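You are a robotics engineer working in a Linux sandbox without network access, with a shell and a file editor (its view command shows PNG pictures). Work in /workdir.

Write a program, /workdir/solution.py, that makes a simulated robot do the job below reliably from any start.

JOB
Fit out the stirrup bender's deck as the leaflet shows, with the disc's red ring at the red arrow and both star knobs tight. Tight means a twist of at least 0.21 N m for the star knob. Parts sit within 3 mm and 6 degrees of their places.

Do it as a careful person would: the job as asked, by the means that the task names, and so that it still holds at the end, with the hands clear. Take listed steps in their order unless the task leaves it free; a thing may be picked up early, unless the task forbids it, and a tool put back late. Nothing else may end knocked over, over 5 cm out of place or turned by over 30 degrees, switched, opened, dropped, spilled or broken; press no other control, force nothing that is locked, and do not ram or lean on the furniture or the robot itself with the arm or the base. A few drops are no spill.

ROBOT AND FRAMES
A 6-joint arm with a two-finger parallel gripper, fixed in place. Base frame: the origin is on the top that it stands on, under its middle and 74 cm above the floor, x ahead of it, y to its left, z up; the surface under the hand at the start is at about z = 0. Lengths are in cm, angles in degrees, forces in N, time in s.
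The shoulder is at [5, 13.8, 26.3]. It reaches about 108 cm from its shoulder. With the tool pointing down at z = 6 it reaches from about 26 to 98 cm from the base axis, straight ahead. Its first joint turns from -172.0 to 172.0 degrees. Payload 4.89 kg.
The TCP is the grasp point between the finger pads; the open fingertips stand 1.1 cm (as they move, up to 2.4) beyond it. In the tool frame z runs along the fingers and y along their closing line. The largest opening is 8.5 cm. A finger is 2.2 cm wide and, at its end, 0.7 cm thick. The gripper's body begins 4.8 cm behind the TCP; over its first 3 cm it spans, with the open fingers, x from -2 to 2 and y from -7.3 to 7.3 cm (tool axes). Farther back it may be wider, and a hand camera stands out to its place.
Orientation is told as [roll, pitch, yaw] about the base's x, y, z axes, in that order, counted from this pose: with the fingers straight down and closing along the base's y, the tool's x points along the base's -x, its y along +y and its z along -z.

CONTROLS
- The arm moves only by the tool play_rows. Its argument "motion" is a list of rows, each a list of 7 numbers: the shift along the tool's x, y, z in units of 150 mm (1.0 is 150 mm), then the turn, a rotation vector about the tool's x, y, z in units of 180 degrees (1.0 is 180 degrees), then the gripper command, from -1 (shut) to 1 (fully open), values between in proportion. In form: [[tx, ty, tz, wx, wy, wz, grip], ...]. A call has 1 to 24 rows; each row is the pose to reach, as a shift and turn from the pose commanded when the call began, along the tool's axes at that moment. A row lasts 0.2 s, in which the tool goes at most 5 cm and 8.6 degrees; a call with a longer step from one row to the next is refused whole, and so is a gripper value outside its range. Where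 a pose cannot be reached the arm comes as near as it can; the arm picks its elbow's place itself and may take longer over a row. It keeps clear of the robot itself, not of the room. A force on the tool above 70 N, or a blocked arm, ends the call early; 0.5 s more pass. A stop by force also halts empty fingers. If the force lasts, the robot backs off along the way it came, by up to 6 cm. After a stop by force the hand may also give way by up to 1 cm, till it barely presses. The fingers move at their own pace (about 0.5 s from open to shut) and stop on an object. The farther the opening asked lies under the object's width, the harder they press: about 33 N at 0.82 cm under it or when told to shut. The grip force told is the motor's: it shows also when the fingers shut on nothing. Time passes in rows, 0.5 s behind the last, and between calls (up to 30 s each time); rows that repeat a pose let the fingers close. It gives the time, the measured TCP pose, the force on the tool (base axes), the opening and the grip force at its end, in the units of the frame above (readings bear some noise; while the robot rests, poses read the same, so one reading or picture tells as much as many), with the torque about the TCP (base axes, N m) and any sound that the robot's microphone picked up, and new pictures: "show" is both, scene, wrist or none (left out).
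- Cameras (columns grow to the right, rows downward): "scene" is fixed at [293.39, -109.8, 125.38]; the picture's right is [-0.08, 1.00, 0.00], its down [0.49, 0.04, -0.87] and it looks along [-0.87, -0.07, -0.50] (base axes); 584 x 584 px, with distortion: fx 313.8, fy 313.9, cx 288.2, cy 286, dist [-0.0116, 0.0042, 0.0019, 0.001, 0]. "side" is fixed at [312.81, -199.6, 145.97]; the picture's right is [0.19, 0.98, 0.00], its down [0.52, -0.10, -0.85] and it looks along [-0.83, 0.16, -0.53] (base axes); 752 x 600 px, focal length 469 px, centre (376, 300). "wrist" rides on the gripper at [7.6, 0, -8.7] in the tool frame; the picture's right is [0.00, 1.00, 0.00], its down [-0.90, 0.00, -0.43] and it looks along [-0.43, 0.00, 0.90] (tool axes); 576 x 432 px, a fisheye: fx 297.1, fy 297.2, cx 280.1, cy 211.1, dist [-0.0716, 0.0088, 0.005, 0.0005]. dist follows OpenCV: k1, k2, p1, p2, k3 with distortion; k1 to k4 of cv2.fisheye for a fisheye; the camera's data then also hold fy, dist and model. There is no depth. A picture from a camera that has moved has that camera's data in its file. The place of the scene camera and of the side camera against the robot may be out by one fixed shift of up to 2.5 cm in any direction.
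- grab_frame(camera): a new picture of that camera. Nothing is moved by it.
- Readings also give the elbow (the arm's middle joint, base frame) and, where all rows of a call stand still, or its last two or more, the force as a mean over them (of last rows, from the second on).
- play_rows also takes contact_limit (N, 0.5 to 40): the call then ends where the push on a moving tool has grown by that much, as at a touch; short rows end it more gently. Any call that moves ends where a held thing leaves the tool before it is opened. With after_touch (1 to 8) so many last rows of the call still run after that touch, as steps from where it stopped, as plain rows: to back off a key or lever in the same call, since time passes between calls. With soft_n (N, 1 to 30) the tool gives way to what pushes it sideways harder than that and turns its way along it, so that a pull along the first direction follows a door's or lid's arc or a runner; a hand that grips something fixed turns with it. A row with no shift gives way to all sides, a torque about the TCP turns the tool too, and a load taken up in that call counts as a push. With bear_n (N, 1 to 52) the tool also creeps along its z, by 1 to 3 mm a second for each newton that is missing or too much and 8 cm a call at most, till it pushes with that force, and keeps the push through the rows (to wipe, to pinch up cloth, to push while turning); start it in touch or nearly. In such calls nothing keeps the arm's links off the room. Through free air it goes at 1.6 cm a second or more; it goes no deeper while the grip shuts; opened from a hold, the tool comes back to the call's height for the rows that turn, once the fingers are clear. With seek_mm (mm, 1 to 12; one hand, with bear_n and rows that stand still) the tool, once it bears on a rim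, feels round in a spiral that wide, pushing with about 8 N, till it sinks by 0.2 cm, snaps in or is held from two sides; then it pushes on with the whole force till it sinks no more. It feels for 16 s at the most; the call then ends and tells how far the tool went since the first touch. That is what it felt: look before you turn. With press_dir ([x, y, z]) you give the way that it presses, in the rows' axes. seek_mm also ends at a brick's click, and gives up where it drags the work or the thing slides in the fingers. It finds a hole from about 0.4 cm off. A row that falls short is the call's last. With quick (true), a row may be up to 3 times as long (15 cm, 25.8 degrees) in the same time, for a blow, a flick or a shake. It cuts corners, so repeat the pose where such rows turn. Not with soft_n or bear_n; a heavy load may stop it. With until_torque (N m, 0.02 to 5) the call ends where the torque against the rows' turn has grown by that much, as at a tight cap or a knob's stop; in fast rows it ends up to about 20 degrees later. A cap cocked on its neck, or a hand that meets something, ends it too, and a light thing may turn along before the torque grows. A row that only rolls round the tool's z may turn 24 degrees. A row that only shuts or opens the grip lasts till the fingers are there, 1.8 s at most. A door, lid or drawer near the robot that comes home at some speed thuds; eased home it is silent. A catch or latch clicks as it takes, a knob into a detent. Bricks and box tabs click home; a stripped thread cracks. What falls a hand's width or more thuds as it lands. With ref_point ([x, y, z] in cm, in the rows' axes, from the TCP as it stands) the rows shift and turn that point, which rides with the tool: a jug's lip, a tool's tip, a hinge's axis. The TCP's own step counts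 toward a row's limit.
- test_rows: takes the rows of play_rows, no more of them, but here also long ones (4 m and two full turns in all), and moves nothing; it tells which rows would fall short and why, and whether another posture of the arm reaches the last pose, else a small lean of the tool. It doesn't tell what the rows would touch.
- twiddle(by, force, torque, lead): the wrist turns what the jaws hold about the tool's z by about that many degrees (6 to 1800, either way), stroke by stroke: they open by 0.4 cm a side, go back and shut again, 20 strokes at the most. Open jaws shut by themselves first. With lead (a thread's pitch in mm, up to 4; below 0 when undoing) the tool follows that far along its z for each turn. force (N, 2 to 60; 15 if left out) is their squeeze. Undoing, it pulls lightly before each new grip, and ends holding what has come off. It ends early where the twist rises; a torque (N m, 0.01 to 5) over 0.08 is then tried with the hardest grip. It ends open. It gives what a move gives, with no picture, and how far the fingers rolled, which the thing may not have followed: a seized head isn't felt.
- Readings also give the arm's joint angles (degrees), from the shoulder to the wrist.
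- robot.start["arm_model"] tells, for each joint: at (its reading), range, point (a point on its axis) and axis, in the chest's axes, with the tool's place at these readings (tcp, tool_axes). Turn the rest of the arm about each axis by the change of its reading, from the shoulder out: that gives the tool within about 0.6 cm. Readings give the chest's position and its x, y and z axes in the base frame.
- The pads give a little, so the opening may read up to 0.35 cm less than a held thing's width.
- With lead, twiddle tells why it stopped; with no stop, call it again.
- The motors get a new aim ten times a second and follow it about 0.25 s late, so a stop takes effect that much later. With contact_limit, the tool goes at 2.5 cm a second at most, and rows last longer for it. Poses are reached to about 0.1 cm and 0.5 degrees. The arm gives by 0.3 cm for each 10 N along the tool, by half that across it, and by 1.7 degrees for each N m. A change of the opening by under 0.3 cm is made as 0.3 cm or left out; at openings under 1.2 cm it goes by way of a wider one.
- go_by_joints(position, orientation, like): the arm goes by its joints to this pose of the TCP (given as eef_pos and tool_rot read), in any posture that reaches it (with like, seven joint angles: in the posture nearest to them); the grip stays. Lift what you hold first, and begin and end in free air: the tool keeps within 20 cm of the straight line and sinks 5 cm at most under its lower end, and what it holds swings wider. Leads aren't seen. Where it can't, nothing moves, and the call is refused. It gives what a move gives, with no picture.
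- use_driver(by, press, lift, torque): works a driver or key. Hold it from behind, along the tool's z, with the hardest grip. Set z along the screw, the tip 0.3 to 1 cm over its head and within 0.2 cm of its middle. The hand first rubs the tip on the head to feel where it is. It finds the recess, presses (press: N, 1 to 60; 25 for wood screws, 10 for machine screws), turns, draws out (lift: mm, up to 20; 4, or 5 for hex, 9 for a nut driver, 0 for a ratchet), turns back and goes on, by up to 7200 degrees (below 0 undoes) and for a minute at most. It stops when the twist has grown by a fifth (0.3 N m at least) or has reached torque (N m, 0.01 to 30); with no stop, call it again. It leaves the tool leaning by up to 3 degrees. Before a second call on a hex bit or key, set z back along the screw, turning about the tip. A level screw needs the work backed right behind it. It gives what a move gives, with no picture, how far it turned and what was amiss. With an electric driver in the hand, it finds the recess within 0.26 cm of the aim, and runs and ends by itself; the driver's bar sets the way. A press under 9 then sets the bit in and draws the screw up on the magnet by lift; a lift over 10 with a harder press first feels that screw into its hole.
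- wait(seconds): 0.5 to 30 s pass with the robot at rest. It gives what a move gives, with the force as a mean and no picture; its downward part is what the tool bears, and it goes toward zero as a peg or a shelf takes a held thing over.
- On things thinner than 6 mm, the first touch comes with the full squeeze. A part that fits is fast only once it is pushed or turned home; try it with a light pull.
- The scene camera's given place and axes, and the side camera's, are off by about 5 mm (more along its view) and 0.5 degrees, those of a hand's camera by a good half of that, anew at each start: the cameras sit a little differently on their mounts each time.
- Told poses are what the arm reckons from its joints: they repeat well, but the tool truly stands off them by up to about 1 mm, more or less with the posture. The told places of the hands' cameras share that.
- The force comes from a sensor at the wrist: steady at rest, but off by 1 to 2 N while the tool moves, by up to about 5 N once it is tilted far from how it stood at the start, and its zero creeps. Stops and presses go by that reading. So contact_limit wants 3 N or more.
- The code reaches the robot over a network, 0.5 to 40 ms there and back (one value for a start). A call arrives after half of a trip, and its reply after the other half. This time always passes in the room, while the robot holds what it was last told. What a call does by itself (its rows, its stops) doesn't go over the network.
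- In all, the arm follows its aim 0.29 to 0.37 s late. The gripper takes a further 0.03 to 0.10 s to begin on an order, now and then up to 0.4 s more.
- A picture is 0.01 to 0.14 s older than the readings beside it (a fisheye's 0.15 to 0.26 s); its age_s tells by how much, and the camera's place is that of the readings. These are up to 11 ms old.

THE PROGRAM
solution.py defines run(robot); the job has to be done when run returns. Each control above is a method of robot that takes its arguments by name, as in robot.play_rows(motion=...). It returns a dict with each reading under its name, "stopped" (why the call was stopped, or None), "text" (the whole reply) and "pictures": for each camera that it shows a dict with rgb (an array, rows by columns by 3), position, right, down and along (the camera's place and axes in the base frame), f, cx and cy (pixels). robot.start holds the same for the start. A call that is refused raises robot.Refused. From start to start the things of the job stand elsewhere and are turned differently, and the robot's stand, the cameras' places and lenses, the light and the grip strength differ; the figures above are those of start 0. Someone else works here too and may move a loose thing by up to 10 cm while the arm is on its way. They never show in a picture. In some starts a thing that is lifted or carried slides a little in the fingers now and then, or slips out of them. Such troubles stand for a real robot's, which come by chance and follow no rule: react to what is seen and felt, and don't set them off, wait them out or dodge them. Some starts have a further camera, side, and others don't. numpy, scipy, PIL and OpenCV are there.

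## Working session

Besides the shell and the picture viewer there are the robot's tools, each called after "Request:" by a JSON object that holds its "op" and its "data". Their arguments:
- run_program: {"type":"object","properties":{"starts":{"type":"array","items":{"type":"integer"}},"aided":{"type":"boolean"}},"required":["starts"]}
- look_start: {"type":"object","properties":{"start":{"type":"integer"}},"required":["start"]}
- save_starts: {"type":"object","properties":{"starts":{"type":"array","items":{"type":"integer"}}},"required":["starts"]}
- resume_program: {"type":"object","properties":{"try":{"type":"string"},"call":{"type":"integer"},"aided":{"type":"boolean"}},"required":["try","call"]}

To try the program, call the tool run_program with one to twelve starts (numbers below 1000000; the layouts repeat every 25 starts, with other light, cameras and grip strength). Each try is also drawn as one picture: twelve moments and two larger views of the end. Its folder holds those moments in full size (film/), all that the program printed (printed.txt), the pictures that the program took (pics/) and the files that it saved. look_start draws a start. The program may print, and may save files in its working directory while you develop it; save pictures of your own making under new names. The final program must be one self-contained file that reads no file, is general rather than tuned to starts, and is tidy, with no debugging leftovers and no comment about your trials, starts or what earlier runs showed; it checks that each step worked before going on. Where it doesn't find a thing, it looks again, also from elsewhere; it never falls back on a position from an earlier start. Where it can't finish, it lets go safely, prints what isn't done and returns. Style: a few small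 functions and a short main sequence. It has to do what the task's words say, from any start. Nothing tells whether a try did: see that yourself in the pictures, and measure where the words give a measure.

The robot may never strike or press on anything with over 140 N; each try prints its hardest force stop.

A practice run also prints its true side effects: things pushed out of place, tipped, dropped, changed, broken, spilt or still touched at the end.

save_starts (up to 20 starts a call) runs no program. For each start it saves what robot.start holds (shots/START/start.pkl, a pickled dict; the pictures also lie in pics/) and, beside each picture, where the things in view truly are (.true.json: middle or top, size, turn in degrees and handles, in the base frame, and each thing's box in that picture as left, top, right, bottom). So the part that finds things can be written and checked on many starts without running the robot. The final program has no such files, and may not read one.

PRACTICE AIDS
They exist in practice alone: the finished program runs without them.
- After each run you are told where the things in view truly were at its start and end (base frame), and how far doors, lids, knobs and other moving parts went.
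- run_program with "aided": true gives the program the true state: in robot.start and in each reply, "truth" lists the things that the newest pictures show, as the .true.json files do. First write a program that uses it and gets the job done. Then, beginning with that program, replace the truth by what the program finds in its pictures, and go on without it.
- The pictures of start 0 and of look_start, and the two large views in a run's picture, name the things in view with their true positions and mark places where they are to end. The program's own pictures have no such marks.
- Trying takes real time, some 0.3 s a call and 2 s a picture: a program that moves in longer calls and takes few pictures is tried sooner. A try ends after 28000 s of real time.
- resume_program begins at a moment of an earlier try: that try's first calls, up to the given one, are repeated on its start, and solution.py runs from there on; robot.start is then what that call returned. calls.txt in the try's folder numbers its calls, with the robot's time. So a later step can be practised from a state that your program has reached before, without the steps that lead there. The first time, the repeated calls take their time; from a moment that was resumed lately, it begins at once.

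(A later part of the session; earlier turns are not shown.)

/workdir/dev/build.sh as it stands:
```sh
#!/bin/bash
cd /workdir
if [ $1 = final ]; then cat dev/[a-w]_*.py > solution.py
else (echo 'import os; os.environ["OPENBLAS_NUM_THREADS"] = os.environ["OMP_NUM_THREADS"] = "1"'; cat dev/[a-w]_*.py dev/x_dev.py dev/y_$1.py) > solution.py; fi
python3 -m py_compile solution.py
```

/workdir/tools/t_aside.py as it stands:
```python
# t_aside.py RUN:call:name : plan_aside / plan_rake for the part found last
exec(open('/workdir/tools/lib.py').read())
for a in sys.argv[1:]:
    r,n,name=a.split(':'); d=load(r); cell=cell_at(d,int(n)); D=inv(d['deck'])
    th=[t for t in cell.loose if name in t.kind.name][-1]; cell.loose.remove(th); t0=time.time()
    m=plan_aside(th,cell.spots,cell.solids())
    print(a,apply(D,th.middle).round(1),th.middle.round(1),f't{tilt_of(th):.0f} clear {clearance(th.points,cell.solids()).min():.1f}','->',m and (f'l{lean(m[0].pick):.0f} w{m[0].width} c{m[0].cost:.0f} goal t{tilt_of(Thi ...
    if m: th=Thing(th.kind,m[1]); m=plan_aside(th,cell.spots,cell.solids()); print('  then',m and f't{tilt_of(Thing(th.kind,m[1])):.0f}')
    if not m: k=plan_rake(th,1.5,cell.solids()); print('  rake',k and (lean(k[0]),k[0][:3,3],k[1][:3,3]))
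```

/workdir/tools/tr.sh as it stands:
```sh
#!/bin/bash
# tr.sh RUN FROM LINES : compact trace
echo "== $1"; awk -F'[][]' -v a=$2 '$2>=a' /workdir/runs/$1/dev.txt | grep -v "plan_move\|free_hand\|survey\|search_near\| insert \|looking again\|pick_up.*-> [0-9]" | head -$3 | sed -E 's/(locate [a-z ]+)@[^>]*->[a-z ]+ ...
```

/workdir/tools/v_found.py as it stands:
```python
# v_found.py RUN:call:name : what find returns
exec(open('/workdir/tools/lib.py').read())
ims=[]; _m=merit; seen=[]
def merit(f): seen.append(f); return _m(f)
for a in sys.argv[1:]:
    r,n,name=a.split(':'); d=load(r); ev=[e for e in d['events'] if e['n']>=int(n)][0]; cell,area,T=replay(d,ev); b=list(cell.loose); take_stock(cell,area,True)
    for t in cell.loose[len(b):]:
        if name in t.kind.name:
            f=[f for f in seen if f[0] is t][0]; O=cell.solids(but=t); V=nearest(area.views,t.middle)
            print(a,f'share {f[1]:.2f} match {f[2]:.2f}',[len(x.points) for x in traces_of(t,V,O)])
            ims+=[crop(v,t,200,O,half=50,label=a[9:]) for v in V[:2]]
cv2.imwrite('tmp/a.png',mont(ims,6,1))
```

Request:
{"op": "resume_program", "data": {"try": "024_start45", "call": 308, "aided": true}}

```text
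start 45: the program ran to its end; ended at 887 s after 159 calls; force stops 0; side effects: none; picture: runs/028_start45/film.png
truly, at the start (base frame, cm): thrust washer middle [10.6, 34.1, 1.4], turned 3.0 degrees; bending disc middle [8.6, 18.3, 2.5], turned 58.0 degrees; centre sleeve middle [47.2, 39.6, 1.3], turned -148.0 degrees; angle stop peg middle [67.9, 21.7, 2.2], turned -17.0 degrees; small pin bar middle [12.3, 45.3, 0.8], turned -65.0 degrees; collar pin middle [34.8, 9.8, 2.4], turned 84.0 degrees; pin roller middle [42.6, 10.4, 1.3], turned 46.0 degrees; feed roller middle [60.2, 40.9, 1.8], turned 107.0 degrees; small pin bar middle [-15.2, 42.4, 0.8], turned 114.0 degrees; collar pin middle [50.9, 25.9, 2.4], turned 37.0 degrees; pin roller middle [49.2, 46.1, 1.3], turned 25.0 degrees; feed roller middle [58.7, 45.6, 1.8], turned 107.0 degrees; star knob middle [51.5, 19.1, 1.1], turned 128.0 degrees; star knob middle [77.5, 21.0, 1.1], turned -52.0 degrees; pin holder middle [61.0, 30.5, 0.8], turned 0.0 degrees; roller rest middle [59.5, 43.2, 1.0], turned 17.0 degrees
truly, at the end (base frame, cm): bending disc middle [34.0, 27.5, 5.9], turned 0.0 degrees; centre sleeve middle [47.2, 39.6, 1.3], turned -148.0 degrees; angle stop peg middle [67.9, 21.7, 2.2], turned -17.0 degrees; small pin bar middle [41.6, 27.5, 3.8], turned 0.0 degrees; collar pin middle [34.8, 9.8, 2.4], turned 84.0 degrees; pin roller middle [42.6, 10.4, 1.3], turned 46.0 degrees; feed roller middle [60.2, 40.9, 1.8], turned 107.0 degrees; small pin bar middle [26.4, 27.5, 3.8], turned -180.0 degrees; collar pin middle [50.9, 25.9, 2.4], turned 37.0 degrees; pin roller middle [49.2, 46.1, 1.3], turned 25.0 degrees; feed roller middle [58.7, 45.6, 1.8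], turned 107.0 degrees; star knob middle [51.5, 19.1, 1.1], turned 128.0 degrees; star knob middle [26.4, 33.7, 5.7], turned 165.0 degrees; pin holder middle [61.0, 30.5, 0.8], turned 0.0 degrees; roller rest middle [59.5, 43.2, 1.0], turned 17.0 degrees; washer rest middle [10.6, 34.1, 0.6], turned 3.0 degrees
[]
365s 159 calls
VERDICT [('star knob', 15.1), ('feed roller', 42.22), ('feed roller', 18.45), ('stop peg', 36.14), ('centre sleeve', 18.6), ('collar pin', 14.8), ('collar pin', 17.01), ('pin roller', 16.97), ('pin roller', 21.83)] 0.11
```

```bash
cd /workdir && tools/tr.sh 028_start45 0 40
```

```text
== 028_start45
[4] locate @[-4.42 4.14 3.65]t180 true-est [ 0.01 -0.01 0. ] tilt 180
[4] plan_aside @[-4.42 4.14 3.65]t180 -> grasp(l0 w1.7 c60)
[16] check_hold -> @[-4.49 4.17 11.59]t180 true-est [ 0.08 -0.04 0.06] tilt 180
[19] check_hold -> @[ 23.99 -21.01 7.71]t180 true-est [ 0.02 -0.05 0.04] tilt 180
[22] lower -> @[ 24.03 -20.99 0.64]t180
[41] find  True -> @[ 24.04 -21.04 0.65]t180
[44] locate @[ 24.06 -21.03 0.65]t180
[44] plan_aside @[ 24.06 -21.03 0.65]t180 -> grasp(l40 w3.2 c8)
[56] check_hold -> @[ 18.67 -21.66 8.65]t180 true-est [ 0.04 -0.08 -0. ] tilt 180
[60] check_hold -> @[ 23.82 -19.49 8.57]t90 true-est [ 0.04 -0.12 0.03] tilt 90
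[63] lower -> @[ 23.79 -19.47 1.56]t90
[82] find  True -> @[ 24.07 -19.5 1.5 ]t91 true-est [ 0.09 -0.01 0.09] tilt 90
[85] locate @[ 24.08 -19.5 1.5 ]t91 true-est [ 0.08 -0.01 0.09] tilt 90
[85] plan_aside @[ 24.08 -19.5 1.5 ]t91 -> grasp(l41 w3.2 c2)
[97] check_hold -> @[ 22.75 -14.25 9.49]t90 true-est [0.02 0.24 0.11] tilt 90
[100] check_hold -> @[ 24.02 -20.99 8.56]t0 true-est [ 0.19 -0.07 0.29] tilt 0
[103] lower -> @[ 23.99 -20.99 1.4 ]t0
[122] find  True -> @[ 24.04 -21.03 1.54]t0 true-est [ 0.07 -0.03 0.01] tilt 0
[125] locate @[ 24.06 -21.04 1.54]t0 true-est [ 0.06 -0.02 0.01] tilt 0
[137] check_hold -> @[ 24.05 -21.06 9.5 ]t0 true-est [ 0.06 -0. 0.05] tilt 0
[140] check_hold -> @[-7.57 6.22 9.98]t0 true-est [0.07 0.02 0.07] tilt 0
[143] lower -> @[-7.57 6.21 6.86]t0
[146] screw_on 0.80 ->
[149] is_seated @[-7.6 6.2 6.15]t0 -> True
[149] fill  ->
[159] is_seated bending disc@[0. 0. 3.97]t0 -> True
[159] is_seated @[-7.6 0. 3.8]t0 -> True
[159] is_seated @[7.6 0. 3.8]t0 -> True
[159] is_seated @[-7.6 6.2 6.15]t0 -> True
```

```bash
cd /workdir; dev/build.sh main
```

```text
(no output)
```

Request:
{"op": "run_program", "data": {"starts": [200,201,202,203,204,205,206,207,208,209,217,222], "aided": true}}

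```text
start 200: the program ran to its end; ended at 1211 s after 574 calls; force stops 0; side effects: none; picture: runs/029_start200/film.png
truly, at the start (base frame, cm): thrust washer middle [31.8, 31.3, 1.4], turned -29.0 degrees; bending disc middle [31.4, 8.9, 2.5], turned 99.0 degrees; centre sleeve middle [57.7, 38.4, 1.3], turned 150.0 degrees; angle stop peg middle [64.9, 12.8, 2.2], turned -82.0 degrees; small pin bar middle [18.0, 22.6, 0.8], turned 3.0 degrees; collar pin middle [80.5, 13.6, 2.4], turned -135.0 degrees; pin roller middle [93.7, 28.6, 1.3], turned -142.0 degrees; feed roller middle [73.1, 33.7, 1.8], turned 67.0 degrees; small pin bar middle [6.4, 46.0, 0.8], turned 4.0 degrees; collar pin middle [52.3, 7.7, 2.4], turned 62.0 degrees; pin roller middle [78.5, 19.4, 1.3], turned 13.0 degrees; feed roller middle [75.0, 38.3, 1.8], turned 67.0 degrees; star knob middle [86.7, 32.8, 1.1], turned -52.0 degrees; star knob middle [89.9, 20.1, 1.1], turned -16.0 degrees; pin holder middle [76.0, 25.5, 0.8], turned 0.0 degrees; roller rest middle [74.0, 35.9, 1.0], turned -23.0 degrees
truly, at the end (base frame, cm): bending disc middle [49.0, 22.5, 5.9], turned 0.0 degrees; centre sleeve middle [49.0, 22.6, 6.1], turned 135.0 degrees; angle stop peg middle [49.0, 28.9, 3.7], turned -6.0 degrees; small pin bar middle [56.6, 22.5, 3.8], turned 180.0 degrees; collar pin middle [41.4, 19.3, 5.9], turned -120.0 degrees; pin roller middle [49.0, 19.3, 6.1], turned -68.0 degrees; feed roller middle [62.7, 22.5, 3.6], turned 180.0 degrees; small pin bar middle [41.4, 22.5, 3.8], turned 0.0 degrees; collar pin middle [49.0, 19.3, 5.9], turned 152.0 degrees; pin roller middle [41.4, 19.3, 6.1], turned 15.0 degrees; feed roller middle [35.3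, 22.6, 3.6], turned 180.0 degrees; star knob middle [41.4, 28.7, 5.7], turned -70.0 degrees; star knob middle [56.6, 28.7, 5.7], turned -17.0 degrees; pin holder middle [76.0, 25.5, 0.8], turned 0.0 degrees; roller rest middle [74.1, 36.1, 1.0], turned -23.0 degrees; washer rest middle [31.8, 31.3, 0.6], turned -29.0 degrees
pin bar: stopped in row 4: the held thing left the tool; the commanded pose is now the measured one; looking again
pin bar: stopped in row 11: the held thing left the tool; the commanded pose is now the measured one; looking again
pin bar: the fingers cannot get at the pin bar; looking again
The deck is fitted out and both knobs are tight.
1150s 574 calls
VERDICT ok 0.12

start 201: the program ran to its end; ended at 1055 s after 446 calls; force stops 0; side effects: none; picture: runs/029_start201/film.png
truly, at the start (base frame, cm): thrust washer middle [21.6, 31.4, 1.4], turned 20.0 degrees; bending disc middle [32.1, 43.7, 2.5], turned 167.0 degrees; centre sleeve middle [50.5, 41.5, 1.3], turned -45.0 degrees; small pin bar middle [14.0, 26.1, 0.8], turned 5.0 degrees; collar pin middle [45.7, 37.4, 2.4], turned -61.0 degrees; pin roller middle [51.7, 47.6, 1.3], turned 137.0 degrees; feed roller middle [73.9, 39.5, 1.8], turned 122.0 degrees; small pin bar middle [3.1, 36.9, 0.8], turned -17.0 degrees; collar pin middle [49.0, 11.8, 2.4], turned -105.0 degrees; pin roller middle [86.1, 18.6, 1.3], turned -145.0 degrees; feed roller middle [71.2, 43.7, 1.8], turned 122.0 degrees; star knob middle [83.8, 29.2, 1.1], turned -9.0 degrees; washer rest middle [21.6, 31.4, 0.6], turned 20.0 degrees; bending deck leaflet middle [43.5, 62.0, 13.3], turned 0.0 degrees
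truly, at the end (base frame, cm): bending disc middle [44.0, 27.5, 5.9], turned 0.0 degrees; centre sleeve middle [44.1, 27.5, 6.1], turned -62.0 degrees; angle stop peg middle [44.0, 33.9, 3.7], turned -2.0 degrees; small pin bar middle [51.6, 27.5, 3.8], turned 0.0 degrees; collar pin middle [44.0, 24.2, 5.9], turned -61.0 degrees; pin roller middle [36.4, 24.2, 6.1], turned 151.0 degrees; feed roller middle [30.3, 27.5, 3.6], turned 180.0 degrees; small pin bar middle [36.4, 27.5, 3.8], turned 0.0 degrees; collar pin middle [36.4, 24.2, 5.9], turned -91.0 degrees; pin roller middle [44.0, 24.2, 6.1], turned -70.0 degrees; feed roller middle [57.7, 27.5, 3.6], turned 180.0 degrees; star knob middle [51.6, 33.7, 5.7], turned -5.0 degrees; star knob middle [36.4, 33.7, 5.7], turned 1.0 degrees; pin holder middle [71.0, 30.5, 0.8], turned 0.0 degrees; roller rest middle [72.6, 41.6, 1.0], turned 32.0 degrees; washer rest middle [21.6, 31.4, 0.6], turned 20.0 degrees
The deck is fitted out and both knobs are tight.
961s 446 calls
VERDICT ok 0.11

start 202: the program ran to its end; ended at 1198 s after 596 calls; force stops 0; side effects: none; picture: runs/029_start202/film.png
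truly, at the start (base frame, cm): thrust washer middle [28.2, 35.3, 1.4], turned -17.0 degrees; bending disc middle [35.3, 16.2, 2.5], turned 135.0 degrees; centre sleeve middle [46.7, 45.3, 1.3], turned 153.0 degrees; angle stop peg middle [70.2, 48.3, 2.2], turned -73.0 degrees; small pin bar middle [14.2, 28.4, 0.8], turned -33.0 degrees; collar pin middle [65.4, 44.4, 2.4], turned -54.0 degrees; pin roller middle [53.2, 42.6, 1.3], turned -106.0 degrees; feed roller middle [79.5, 37.3, 1.8], turned 73.0 degrees; small pin bar middle [21.1, 46.7, 0.8], turned 120.0 degrees; collar pin middle [93.7, 20.4, 2.4], turned 39.0 degrees; pin roller middle [69.8, 28.2, 1.3], turned 25.0 degrees; feed roller middle [81.0, 42.1, 1.8], turned 73.0 degrees; star knob middle [94.3, 41.5, 1.1], turned -11.0 degrees; washer rest middle [28.2, 35.3, 0.6], turned -17.0 degrees; bending deck leaflet middle [55.8, 62.0, 13.3], turned 0.0 degrees
truly, at the end (base frame, cm): bending disc middle [54.0, 27.5, 5.9], turned 0.0 degrees; centre sleeve middle [54.0, 27.5, 6.1], turned 138.0 degrees; angle stop peg middle [54.0, 33.9, 3.7], turned -26.0 degrees; small pin bar middle [61.6, 27.5, 3.8], turned 0.0 degrees; collar pin middle [46.4, 24.2, 5.9], turned -70.0 degrees; pin roller middle [46.4, 24.2, 6.1], turned -92.0 degrees; feed roller middle [67.7, 27.5, 3.6], turned 180.0 degrees; small pin bar middle [46.4, 27.5, 3.8], turned -180.0 degrees; collar pin middle [54.0, 24.1, 5.9], turned 128.0 degrees; pin roller middle [54.0, 24.2, 6.1], turned 135.0 degrees; feed roller middle [40.3, 27.5, 3.6], turned -180.0 degrees; star knob middle [61.6, 33.7, 5.7], turned -23.0 degrees; star knob middle [46.4, 33.7, 5.7], turned 141.0 degrees; pin holder middle [81.0, 30.5, 0.8],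 turned 0.0 degrees; roller rest middle [80.2, 39.6, 1.0], turned -17.0 degrees; washer rest middle [28.2, 35.3, 0.6], turned -17.0 degrees
pin bar: the pin bar is no longer where it was; looking again
The deck is fitted out and both knobs are tight.
1064s 596 calls
VERDICT ok 0.12

start 203: the program ran to its end; ended at 997 s after 446 calls; force stops 0; side effects: none; picture: runs/029_start203/film.png
truly, at the start (base frame, cm): thrust washer middle [41.3, -3.7, 1.4], turned -75.0 degrees; bending disc middle [38.6, -18.9, 2.5], turned -110.0 degrees; centre sleeve middle [38.1, 22.1, 1.3], turned -167.0 degrees; angle stop peg middle [64.3, -41.4, 2.2], turned -83.0 degrees; small pin bar middle [56.3, 9.0, 0.8], turned -140.0 degrees; collar pin middle [94.3, -19.6, 2.4], turned -45.0 degrees; feed roller middle [82.3, -30.1, 1.8], turned 43.0 degrees; small pin bar middle [31.0, 4.4, 0.8], turned -45.0 degrees; collar pin middle [74.6, -10.6, 2.4], turned 70.0 degrees; pin roller middle [69.5, -33.1, 1.3], turned -157.0 degrees; feed roller middle [85.9, -26.7, 1.8], turned 43.0 degrees; star knob middle [71.0, -39.0, 1.1], turned -42.0 degrees; star knob middle [77.5, -50.4, 1.1], turned 62.0 degrees; bending deck leaflet middle [77.5, 7.6, 13.3], turned -46.0 degrees; washer rest middle [41.3, -3.7, 0.6], turned -75.0 degrees
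truly, at the end (base frame, cm): bending disc middle [57.7, -18.7, 5.9], turned -45.0 degrees; centre sleeve middle [57.7, -18.7, 6.1], turned 149.0 degrees; angle stop peg middle [62.2, -14.2, 3.7], turned -7.0 degrees; small pin bar middle [63.0, -24.1, 3.8], turned -45.0 degrees; collar pin middle [55.3, -21.1, 5.9], turned 14.0 degrees; pin roller middle [55.3, -21.1, 6.1], turned -4.0 degrees; feed roller middle [67.3, -28.5, 3.6], turned 135.0 degrees; small pin bar middle [52.2, -13.4, 3.8], turned -45.0 degrees; collar pin middle [49.9, -15.7, 5.9], turned 55.0 degrees; pin roller middle [50.0, -15.7, 6.1], turned -171.0 degrees; feed roller middle [47.9, -9.1, 3.6], turned 135.0 degrees; star knob middle [67.4, -19.7, 5.7], turned -49.0 degrees; star knob middle [56.6, -9.0, 5.7], turned 56.0 degrees; pin holder middle [78.8, -35.7, 0.8], turned -45.0 degrees; roller rest middle [84.1, -28.4, 1.0], turned -47.0 degrees; washer rest middle [41.3, -3.7, 0.6], turned -75.0 degrees
The deck is fitted out and both knobs are tight.
951s 446 calls
VERDICT ok 0.12

start 204: the program ran to its end; ended at 1093 s after 526 calls; force stops 0; side effects: none; picture: runs/029_start204/film.png
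truly, at the start (base frame, cm): thrust washer middle [19.4, 36.1, 1.4], turned 39.0 degrees; bending disc middle [20.0, 13.6, 2.5], turned -48.0 degrees; centre sleeve middle [33.0, 38.4, 1.3], turned -136.0 degrees; angle stop peg middle [55.0, 40.0, 2.2], turned 32.0 degrees; small pin bar middle [9.0, 31.4, 0.8], turned -7.0 degrees; collar pin middle [49.4, 10.0, 2.4], turned 19.0 degrees; pin roller middle [52.4, 22.2, 1.3], turned 124.0 degrees; feed roller middle [67.9, 36.0, 1.8], turned 89.0 degrees; small pin bar middle [-4.4, 39.4, 0.8], turned 18.0 degrees; collar pin middle [76.0, 28.9, 2.4], turned -2.0 degrees; pin roller middle [53.8, -0.1, 1.3], turned -175.0 degrees; feed roller middle [68.0, 41.0, 1.8], turned 89.0 degrees; star knob middle [69.6, 9.0, 1.1], turned 174.0 degrees; star knob middle [78.9, 40.0, 1.1], turned -117.0 degrees; pin holder middle [66.0, 25.5, 0.8], turned 0.0 degrees; roller rest middle [68.0, 38.4, 1.0], turned -1.0 degrees
truly, at the end (base frame, cm): bending disc middle [39.0, 22.5, 5.9], turned 0.0 degrees; centre sleeve middle [39.0, 22.5, 6.1], turned -163.0 degrees; angle stop peg middle [39.0, 28.9, 3.7], turned 78.0 degrees; small pin bar middle [46.6, 22.5, 3.8], turned 0.0 degrees; collar pin middle [31.4, 19.2, 5.9], turned 34.0 degrees; pin roller middle [39.0, 19.2, 6.1], turned 103.0 degrees; feed roller middle [52.7, 22.5, 3.6], turned 180.0 degrees; small pin bar middle [31.4, 22.5, 3.8], turned 0.0 degrees; collar pin middle [39.0, 19.2, 5.9], turned 73.0 degrees; pin roller middle [31.4, 19.2, 6.1], turned -114.0 degrees; feed roller middle [25.3, 22.5, 3.6], turned -180.0 degrees; star knob middle [31.4, 28.7, 5.7], turned -165.0 degrees; star knob middle [46.6, 28.7, 5.7], turned -137.0 degrees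; pin holder middle [66.0, 25.5, 0.8], turned 0.0 degrees; roller rest middle [68.0, 38.4, 1.0], turned -1.0 degrees; washer rest middle [19.4, 36.1, 0.6], turned 39.0 degrees
The deck is fitted out and both knobs are tight.
998s 526 calls
VERDICT ok 0.11

start 205: the program ran to its end; ended at 1324 s after 667 calls; force stops 0; side effects: none; picture: runs/029_start205/film.png
truly, at the start (base frame, cm): thrust washer middle [25.8, 22.5, 1.4], turned -29.0 degrees; bending disc middle [23.5, 9.0, 2.5], turned 46.0 degrees; centre sleeve middle [19.3, 24.6, 1.3], turned 4.0 degrees; angle stop peg middle [36.8, 6.4, 2.2], turned 34.0 degrees; small pin bar middle [10.1, 35.5, 0.8], turned -99.0 degrees; collar pin middle [62.4, 7.9, 2.4], turned -29.0 degrees; pin roller middle [81.6, -3.4, 1.3], turned 29.0 degrees; feed roller middle [76.4, 29.5, 1.8], turned 81.0 degrees; small pin bar middle [5.9, 15.4, 0.8], turned -73.0 degrees; collar pin middle [89.1, 33.7, 2.4], turned -121.0 degrees; pin roller middle [65.6, 13.0, 1.3], turned 41.0 degrees; feed roller middle [77.2, 34.5, 1.8], turned 81.0 degrees; star knob middle [71.8, -1.0, 1.1], turned -23.0 degrees; star knob middle [81.1, 13.2, 1.1], turned 101.0 degrees; pin holder middle [76.0, 20.5, 0.8], turned 0.0 degrees; roller rest middle [76.8, 31.9, 1.0], turned -9.0 degrees
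truly, at the end (base frame, cm): bending disc middle [49.0, 17.5, 5.9], turned 0.0 degrees; centre sleeve middle [49.0, 17.4, 6.1], turned -22.0 degrees; angle stop peg middle [49.0, 23.9, 3.7], turned 125.0 degrees; small pin bar middle [56.6, 17.5, 3.8], turned 0.0 degrees; collar pin middle [49.0, 14.1, 5.9], turned 60.0 degrees; pin roller middle [41.4, 14.1, 6.1], turned 44.0 degrees; feed roller middle [62.7, 17.5, 3.6], turned 180.0 degrees; small pin bar middle [41.4, 17.5, 3.8], turned 0.0 degrees; collar pin middle [41.4, 14.2, 5.9], turned -136.0 degrees; pin roller middle [49.1, 14.1, 6.1], turned 111.0 degrees; feed roller middle [35.3, 17.4, 3.6], turned 180.0 degrees; star knob middle [41.4, 23.7, 5.7], turned -13.0 degrees; star knob middle [56.6, 23.7, 5.7], turned -74.0 degrees; pin holder middle [76.0, 20.5, 0.8], turned 0.0 degrees; roller rest middle [76.8, 32.0, 1.0], turned -8.0 degrees; bending deck leaflet middle [44.6, 48.9, 13.3], turned -3.0 degrees
star knob: stopped in row 7: the held thing left the tool; the commanded pose is now the measured one; looking again
The deck is fitted out and both knobs are tight.
1187s 667 calls
VERDICT ok 0.19

start 206: the program ran to its end; ended at 1038 s after 448 calls; force stops 0; side effects: none; picture: runs/029_start206/film.png
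truly, at the start (base frame, cm): thrust washer middle [21.6, 28.3, 1.4], turned -29.0 degrees; bending disc middle [22.7, 17.4, 2.5], turned 166.0 degrees; centre sleeve middle [27.5, 38.9, 1.3], turned -58.0 degrees; angle stop peg middle [53.2, 11.3, 2.2], turned -83.0 degrees; small pin bar middle [-4.4, 44.1, 0.8], turned -106.0 degrees; collar pin middle [33.8, 15.6, 2.4], turned -142.0 degrees; pin roller middle [51.8, 47.4, 1.3], turned 27.0 degrees; feed roller middle [69.1, 41.8, 1.8], turned 82.0 degrees; small pin bar middle [14.2, 50.7, 0.8], turned 72.0 degrees; collar pin middle [88.2, 36.2, 2.4], turned -132.0 degrees; pin roller middle [66.6, 21.4, 1.3], turned 117.0 degrees; feed roller middle [69.8, 46.7, 1.8], turned 82.0 degrees; star knob middle [86.9, 27.2, 1.1], turned -59.0 degrees; star knob middle [71.5, 12.5, 1.1], turned 21.0 degrees; pin holder middle [71.0, 30.5, 0.8], turned 0.0 degrees; washer rest middle [21.6, 28.3, 0.6], turned -29.0 degrees
truly, at the end (base frame, cm): bending disc middle [44.0, 27.5, 5.9], turned -1.0 degrees; centre sleeve middle [44.0, 27.5, 6.1], turned -87.0 degrees; angle stop peg middle [44.0, 33.9, 3.7], turned -9.0 degrees; small pin bar middle [36.4, 27.5, 3.8], turned -180.0 degrees; collar pin middle [36.4, 24.2, 5.9], turned -127.0 degrees; pin roller middle [36.4, 24.3, 6.1], turned 42.0 degrees; feed roller middle [57.7, 27.6, 3.6], turned -180.0 degrees; small pin bar middle [51.6, 27.5, 3.8], turned 180.0 degrees; collar pin middle [44.0, 24.2, 5.9], turned -56.0 degrees; pin roller middle [44.0, 24.2, 6.1], turned 176.0 degrees; feed roller middle [30.3, 27.5, 3.6], turned -180.0 degrees; star knob middle [51.6, 33.7, 5.7], turned -58.0 degrees; star knob middle [36.4, 33.7, 5.7], turned 29.0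 degrees; pin holder middle [71.0, 30.5, 0.8], turned 0.0 degrees; roller rest middle [69.5, 44.2, 1.0], turned -8.0 degrees; washer rest middle [21.6, 28.3, 0.6], turned -29.0 degrees
The deck is fitted out and both knobs are tight.
980s 448 calls
VERDICT ok 0.12

start 207: the program ran to its end; ended at 1076 s after 482 calls; force stops 0; side effects: none; picture: runs/029_start207/film.png
truly, at the start (base frame, cm): thrust washer middle [29.7, 20.9, 1.4], turned 12.0 degrees; bending disc middle [27.4, 10.0, 2.5], turned 83.0 degrees; centre sleeve middle [49.4, 34.0, 1.3], turned 115.0 degrees; angle stop peg middle [60.9, -6.5, 2.2], turned -62.0 degrees; small pin bar middle [17.8, 38.0, 0.8], turned -124.0 degrees; collar pin middle [39.2, 33.4, 2.4], turned 167.0 degrees; pin roller middle [70.1, 11.6, 1.3], turned -107.0 degrees; feed roller middle [76.3, 28.4, 1.8], turned 95.0 degrees; small pin bar middle [3.2, 37.5, 0.8], turned 153.0 degrees; collar pin middle [90.5, 32.6, 2.4], turned 9.0 degrees; pin roller middle [81.0, 11.4, 1.3], turned -31.0 degrees; feed roller middle [75.8, 33.3, 1.8], turned 95.0 degrees; star knob middle [69.0, 3.4, 1.1], turned -24.0 degrees; pin holder middle [76.0, 20.5, 0.8], turned 0.0 degrees; roller rest middle [76.0, 30.8, 1.0], turned 5.0 degrees; bending deck leaflet middle [49.5, 50.5, 13.3], turned -6.0 degrees
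truly, at the end (base frame, cm): bending disc middle [49.0, 17.5, 5.9], turned 1.0 degrees; centre sleeve middle [49.0, 17.5, 6.1], turned 84.0 degrees; angle stop peg middle [49.0, 23.9, 3.7], turned 27.0 degrees; small pin bar middle [56.6, 17.4, 3.8], turned -180.0 degrees; collar pin middle [41.4, 14.2, 5.9], turned 141.0 degrees; pin roller middle [49.0, 14.2, 6.1], turned -31.0 degrees; feed roller middle [62.7, 17.6, 3.6], turned 180.0 degrees; small pin bar middle [41.4, 17.5, 3.8], turned -180.0 degrees; collar pin middle [49.0, 14.2, 5.9], turned 83.0 degrees; pin roller middle [41.4, 14.2, 6.1], turned -30.0 degrees; feed roller middle [35.3, 17.5, 3.6], turned -180.0 degrees; star knob middle [56.6, 23.7, 5.7], turned -12.0 degrees; star knob middle [41.4, 23.7, 5.7], turned 84.0 degrees; pin holder middle [76.0, 20.5, 0.8], turned 0.0 degrees; washer rest middle [29.7, 20.9, 0.6], turned 12.0 degrees; roller rest middle [76.0, 30.8, 1.0], turned 5.0 degrees
pin bar: stopped in row 5: the held thing left the tool; the commanded pose is now the measured one; looking again
The deck is fitted out and both knobs are tight.
1029s 482 calls
VERDICT ok 0.12

start 208: the program ran to its end; ended at 1119 s after 520 calls; force stops 0; side effects: none; picture: runs/029_start208/film.png
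truly, at the start (base frame, cm): thrust washer middle [8.9, 35.9, 1.4], turned -4.0 degrees; bending disc middle [11.4, 20.4, 2.5], turned -57.0 degrees; centre sleeve middle [18.7, 39.7, 1.3], turned 65.0 degrees; angle stop peg middle [30.8, 41.9, 2.2], turned 77.0 degrees; small pin bar middle [-1.0, 23.6, 0.8], turned -5.0 degrees; collar pin middle [49.5, 33.4, 2.4], turned -157.0 degrees; pin roller middle [47.4, 14.8, 1.3], turned 90.0 degrees; feed roller middle [50.7, 41.1, 1.8], turned 78.0 degrees; small pin bar middle [-11.9, 28.1, 0.8], turned -2.0 degrees; collar pin middle [36.1, 14.1, 2.4], turned 144.0 degrees; pin roller middle [47.8, 8.6, 1.3], turned 94.0 degrees; feed roller middle [51.8, 46.0, 1.8], turned 78.0 degrees; star knob middle [71.6, 48.7, 1.1], turned 75.0 degrees; star knob middle [76.0, 8.1, 1.1], turned -79.0 degrees; pin holder middle [61.0, 30.5, 0.8], turned 0.0 degrees
truly, at the end (base frame, cm): bending disc middle [34.0, 27.5, 5.9], turned 0.0 degrees; centre sleeve middle [34.1, 27.5, 6.1], turned 46.0 degrees; angle stop peg middle [34.0, 33.9, 3.7], turned 109.0 degrees; small pin bar middle [41.6, 27.5, 3.8], turned 0.0 degrees; collar pin middle [34.0, 24.2, 5.9], turned -141.0 degrees; pin roller middle [26.4, 24.2, 6.1], turned 133.0 degrees; feed roller middle [47.7, 27.5, 3.6], turned 180.0 degrees; small pin bar middle [26.4, 27.5, 3.8], turned 0.0 degrees; collar pin middle [26.4, 24.2, 5.9], turned 176.0 degrees; pin roller middle [34.1, 24.2, 6.1], turned 169.0 degrees; feed roller middle [20.3, 27.5, 3.6], turned -180.0 degrees; star knob middle [41.6, 33.7, 5.7], turned 61.0 degrees; star knob middle [26.4, 33.7, 5.7], turned -49.0 degrees; pin holder middle [61.0, 30.5, 0.8], turned 0.0 degrees; roller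 rest middle [51.2, 43.6, 1.0], turned -12.0 degrees; washer rest middle [8.9, 35.9, 0.6], turned -4.0 degrees
The deck is fitted out and both knobs are tight.
1024s 520 calls
VERDICT ok 0.13

start 209: the program ran to its end; ended at 1112 s after 528 calls; force stops 0; side effects: none; picture: runs/029_start209/film.png
truly, at the start (base frame, cm): thrust washer middle [26.4, 25.9, 1.4], turned 30.0 degrees; bending disc middle [30.4, -1.4, 2.5], turned 19.0 degrees; centre sleeve middle [14.2, 30.7, 1.3], turned -9.0 degrees; angle stop peg middle [60.0, 9.3, 2.2], turned 32.0 degrees; small pin bar middle [18.5, 47.1, 0.8], turned -163.0 degrees; collar pin middle [64.8, 24.2, 2.4], turned -149.0 degrees; pin roller middle [63.2, 37.0, 1.3], turned 147.0 degrees; feed roller middle [74.9, 29.1, 1.8], turned 94.0 degrees; small pin bar middle [8.3, 19.3, 0.8], turned -17.0 degrees; collar pin middle [73.2, 7.1, 2.4], turned -65.0 degrees; pin roller middle [47.8, 0.5, 1.3], turned 99.0 degrees; feed roller middle [74.5, 34.1, 1.8], turned 94.0 degrees; star knob middle [91.8, 17.3, 1.1], turned 163.0 degrees; star knob middle [89.9, 9.2, 1.1], turned -14.0 degrees
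truly, at the end (base frame, cm): bending disc middle [49.0, 17.5, 5.9], turned 0.0 degrees; centre sleeve middle [49.0, 17.5, 6.1], turned -48.0 degrees; angle stop peg middle [49.0, 23.9, 3.7], turned 128.0 degrees; small pin bar middle [56.6, 17.5, 3.8], turned 180.0 degrees; collar pin middle [49.0, 14.2, 5.9], turned -134.0 degrees; pin roller middle [41.4, 14.2, 6.1], turned 119.0 degrees; feed roller middle [35.3, 17.4, 3.6], turned -180.0 degrees; small pin bar middle [41.4, 17.5, 3.8], turned 0.0 degrees; collar pin middle [41.4, 14.2, 5.9], turned -66.0 degrees; pin roller middle [49.1, 14.2, 6.1], turned -171.0 degrees; feed roller middle [62.7, 17.5, 3.6], turned 180.0 degrees; star knob middle [41.4, 23.7, 5.7], turned 161.0 degrees; star knob middle [56.6, 23.7, 5.7], turned -23.0 degrees; pin holder middle [76.0, 20.5, 0.8], turned 0.0 degrees; roller rest middle [74.7, 31.6, 1.0], turned 4.0 degrees
The deck is fitted out and both knobs are tight.
1033s 528 calls
VERDICT ok 0.14

start 217: the program ran to its end; ended at 1061 s after 477 calls; force stops 0; side effects: none; picture: runs/029_start217/film.png
truly, at the start (base frame, cm): thrust washer middle [17.6, 38.1, 1.4], turned 2.0 degrees; bending disc middle [34.1, 1.2, 2.5], turned -158.0 degrees; centre sleeve middle [26.1, 39.6, 1.3], turned -98.0 degrees; angle stop peg middle [72.4, 11.0, 2.2], turned 152.0 degrees; small pin bar middle [3.8, 14.5, 0.8], turned -99.0 degrees; pin roller middle [66.8, 5.2, 1.3], turned 110.0 degrees; feed roller middle [60.7, 34.3, 1.8], turned 74.0 degrees; small pin bar middle [2.9, 41.9, 0.8], turned 102.0 degrees; collar pin middle [40.9, 12.5, 2.4], turned 80.0 degrees; pin roller middle [61.3, 17.7, 1.3], turned -14.0 degrees; feed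 roller middle [62.1, 39.1, 1.8], turned 74.0 degrees; star knob middle [82.2, 10.9, 1.1], turned 137.0 degrees; star knob middle [86.8, 23.6, 1.1], turned 137.0 degrees; pin holder middle [66.0, 25.5, 0.8], turned 0.0 degrees
truly, at the end (base frame, cm): bending disc middle [39.0, 22.5, 5.9], turned 0.0 degrees; centre sleeve middle [39.0, 22.5, 6.1], turned -127.0 degrees; angle stop peg middle [39.0, 28.9, 3.7], turned -134.0 degrees; small pin bar middle [31.4, 22.5, 3.8], turned -180.0 degrees; collar pin middle [31.4, 19.2, 5.9], turned -47.0 degrees; pin roller middle [39.1, 19.2, 6.1], turned -161.0 degrees; feed roller middle [52.7, 22.5, 3.6], turned 180.0 degrees; small pin bar middle [46.6, 22.5, 3.8], turned -180.0 degrees; collar pin middle [39.1, 19.2, 5.9], turned -100.0 degrees; pin roller middle [31.4, 19.2, 6.1], turned 30.0 degrees; feed roller middle [25.3, 22.5, 3.6], turned -180.0 degrees; star knob middle [46.6, 28.7, 5.7], turned 135.0 degrees; star knob middle [31.4, 28.7, 5.7], turned 150.0 degrees; pin holder middle [66.0, 25.5, 0.8], turned 0.0 degrees; roller rest middle [61.4, 36.6, 1.0], turned -16.0 degrees; bending deck leaflet middle [39.2, 54.0, 13.3], turned 1.0 degrees
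The deck is fitted out and both knobs are tight.
1023s 477 calls
VERDICT ok 0.16

start 222: the program ran to its end; ended at 1411 s after 679 calls; force stops 0; side effects: none; picture: runs/029_start222/film.png
truly, at the start (base frame, cm): thrust washer middle [38.1, -17.5, 1.4], turned -101.0 degrees; bending disc middle [23.3, -19.9, 2.5], turned -90.0 degrees; centre sleeve middle [41.6, -27.3, 1.3], turned -154.0 degrees; angle stop peg middle [36.7, -75.9, 2.2], turned 145.0 degrees; small pin bar middle [19.4, -8.9, 0.8], turned -117.0 degrees; collar pin middle [41.1, -46.6, 0.7], turned 92.0 degrees; pin roller middle [34.9, -92.9, 1.3], turned -162.0 degrees; feed roller middle [41.2, -67.9, 1.8], turned 5.0 degrees; small pin bar middle [35.8, -0.4, 0.8], turned 9.0 degrees; collar pin middle [33.1, -60.6, 2.4], turned -48.0 degrees; pin roller middle [18.0, -62.6, 1.3], turned 125.0 degrees; feed roller middle [46.2, -67.5, 1.8], turned 5.0 degrees; star knob middle [15.3, -79.0, 1.1], turned 163.0 degrees; star knob middle [25.4, -81.2, 1.1], turned -4.0 degrees; washer rest middle [38.1, -17.5, 0.6], turned -101.0 degrees; bending deck leaflet middle [60.9, -42.9, 13.3], turned -91.0 degrees
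truly, at the end (base frame, cm): bending disc middle [27.5, -44.0, 5.9], turned -90.0 degrees; centre sleeve middle [27.4, -44.0, 6.1], turned -169.0 degrees; angle stop peg middle [33.9, -44.0, 3.7], turned -155.0 degrees; small pin bar middle [27.5, -51.6, 3.8], turned -90.0 degrees; collar pin middle [24.2, -36.4, 5.9], turned 67.0 degrees; pin roller middle [24.2, -44.0, 6.1], turned -87.0 degrees; feed roller middle [27.6, -57.7, 3.6], turned 90.0 degrees; small pin bar middle [27.5, -36.4, 3.8], turned 90.0 degrees; collar pin middle [24.2, -44.0, 5.9], turned 12.0 degrees; pin roller middle [24.2, -36.4, 6.1], turned 125.0 degrees; feed roller middle [27.5, -30.3, 3.6], turned 90.0 degrees; star knob middle [33.7, -51.6, 5.7], turned -173.0 degrees; star knob middle [33.7, -36.4, 5.7], turned -15.0 degrees; pin holder middle [30.5, -71.0, 0.8], turned -90.0 degrees; roller rest middle [43.7, -67.7, 1.0], turned -85.0 degrees
star knob: the fingers missed the star knob; looking again
The deck is fitted out and both knobs are tight.
1261s 679 calls
VERDICT ok 0.13
```

```bash
cd /workdir; tools/tr.sh 029_start200 95 400 | grep -B4 -A12 RAISED | head -36; tools/tr.sh 029_start222 95 400 | grep -B2 -A4 RAISED | head -20
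```

```text
[113] is_seated bending disc@[0. 0. 3.98]t0 -> True
[113] fill bending disc ->
[117] locate @[-42.63 23.46 0.8 ]t0 true-est [ 0.03 -0.02 -0.01] tilt 0
[129] check_hold -> @[-42.58 23.37 8.78]t0 true-est [-0.02 -0.03 0.01] tilt 0
[131] lower 2.40 RAISED stopped in row 4: the held thing left the tool; the commanded pose is now the measured one
[150] find  True -> @[-40.42 23.38 0.78]t0 true-est [ 0.02 -0.04 0.02] tilt 0
[153] locate @[-40.44 23.37 0.78]t0 true-est [ 0.05 -0.03 0.02] tilt 0
[165] check_hold -> @[-40.43 23.33 8.78]t0 true-est [0.04 0.01 0.01] tilt 0
[168] check_hold -> @[-7.61 0.01 9.15]t0 true-est [ 0.02 -0.04 -0.25] tilt 1
[172] lower 2.40 -> @[-7.59 -0.02 4.07]t0
[176] is_seated @[-7.6 0. 3.8]t0 -> True
[176] fill  ->
[180] locate @[-31.04 0.06 0.8 ]t0 true-est [ 0.06 -0.02 -0. ] tilt 0
[192] check_hold -> @[-31.21 2.37 8.85]t0 true-est [ 0.03 -0.02 0.05] tilt 0
[194] lower 2.40 RAISED stopped in row 11: the held thing left the tool; the commanded pose is now the measured one
[211] find  True -> @[-10.57 4.81 4.34]t94 true-est [-0.71 3.05 -0.94] tilt 86
[214] locate @[-10.54 4.79 4.34]t94 true-est [-0.75 3.07 -0.94] tilt 86
[214] plan_aside @[-10.54 4.79 4.34]t94 -> None
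[214] plan_rake @[-10.54 4.79 4.34]t94 1.50 -> None
[214] rake_out @[-10.54 4.79 4.34]t94 RAISED the fingers cannot get at the 
[229] find  True -> @[-11.28 7.84 3.31]t93 true-est [-0.01 0.02 0.09] tilt 86
[232] locate @[-11.3 7.83 3.31]t93 true-est [0.02 0.03 0.09] tilt 86
[232] plan_aside @[-11.3 7.83 3.31]t93 -> grasp(l9 w1.6 c107)
[244] check_hold -> @[-11.12 8.76 11.25]t94 true-est [ 0.03 0. -0.15] tilt 87
[247] check_hold -> @[ 8.01 -27.44 8.35]t40 true-est [ 0.03 -0.19 -0.05] tilt 140
[250] lower -> @[ 8.04 -27.55 1.41]t40
[269] find  True -> @[ 8.12 -26.74 0.79]t0 true-est [ 0.02 -0.09 0.01] tilt 180
[272] locate @[ 8.11 -26.74 0.79]t0 true-est [ 0.02 -0.09 0.01] tilt 180
[284] check_hold -> @[ 8.11 -26.75 8.8 ]t0 true-est [ 0.03 0.03 -0. ] tilt 180
[287] check_hold -> @[7.63 0.04 9.19]t0 true-est [-0.01 0.03 -0.09] tilt 180
[291] lower 2.40 -> @[ 7.59 -0. 3.93]t0
[295] is_seated @[7.6 0. 3.8]t0 -> True
[285] fill  ->
[289] locate @[ 35.03 -12.18 1.54]t0 true-est [-0.04 -0. 0.01] tilt 0
[298] pick_up @[ 35.03 -12.18 1.54]t0 grasp(l0 w3.2 c0) RAISED the fingers missed the 
[317] find  True -> @[ 28.93 -19.95 1.55]t0 true-est [ 0.03 -0. 0.01] tilt 0
[317] find  True -> None
[320] locate @[ 28.93 -19.96 1.55]t0 true-est [ 0.04 -0. 0.01] tilt 0
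[332] check_hold -> @[ 28.89 -20.01 9.5 ]t0 true-est [-0.01 -0.04 0.06] tilt 0
```

```bash
cd /workdir && diff dev/y_main.py dev/y_fault.py | grep '^>' | cut -c3-
```

```text
import builtins
def print(*a):
    s = ' '.join(map(str, a))
    (dlog if 'looking again' in s else builtins.print)(s)
FAULT = dict(armed=False, rng=None, p=0.6)
_lower, _fit = lower, fill
def lower(cell, goal, entry):
    if FAULT['armed'] and norm((goal - cell.deck.pose)[:2, 3]) < 14.5:
        FAULT['armed'] = False; rng = FAULT['rng']; arm = cell.arm; kind = cell.held.kind
        height = max(entry + 3, LIFT - 1 - Thing(kind, goal).points[:, 2].min())
        path = cell.route(shift(z=height) @ goal @ inv(cell.held.pose)); away = rng.uniform(1, 14)
        k = max(1, int(np.argmin([abs(norm((p - path[-1])[:2, 3]) - away) for p in path])))
        arm.play(path[:k + 1])
        for _ in range(20):
            tilt = rng.uniform(3, 25 if kind not in (DISC, BAR, FEED_ROLLER) else 10); way = rng.uniform(0, 360)
            aim = moved(arm.aim, [0, 0, 0.5, tilt * np.cos(way), tilt * np.sin(way), 0])
            if room_at(aim, cell.load(), cell.solids()) > 0.5: arm.play(line(arm.aim, aim)); break
        dlog('INJECT', brief(Thing(kind, arm.pose @ cell.held.pose)), round(tilt))
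        arm.open_to(cell.width + 3); arm.play([arm.aim] * 2); arm.open_to(0)
        raise Trouble('injected slip')
    _lower(cell, goal, entry)
def fill(cell, seat):
    if FAULT['rng'] is None: FAULT['rng'] = np.random.default_rng(int(abs(cell.mount[0, 3]) * 1e6))
    FAULT['armed'] = FAULT['rng'].random() < (FAULT['p'] if seat.kind not in (DISC, BAR) else 0.35)
    try: _fit(cell, seat)
    except Trouble as e:
        builtins.print('FAILED', seat.kind.name, DEV['robot'].n, e); free_hand(cell)
        if seat.kind in (WASHER, DISC, BAR): raise
        STOCK[seat.kind] -= 1
```

```bash
cd /workdir && sed -i 's/away = rng.uniform(1, 14)/away = rng.uniform(2, 22)/' dev/y_fault.py && dev/build.sh fault
```

```text
(no output)
```

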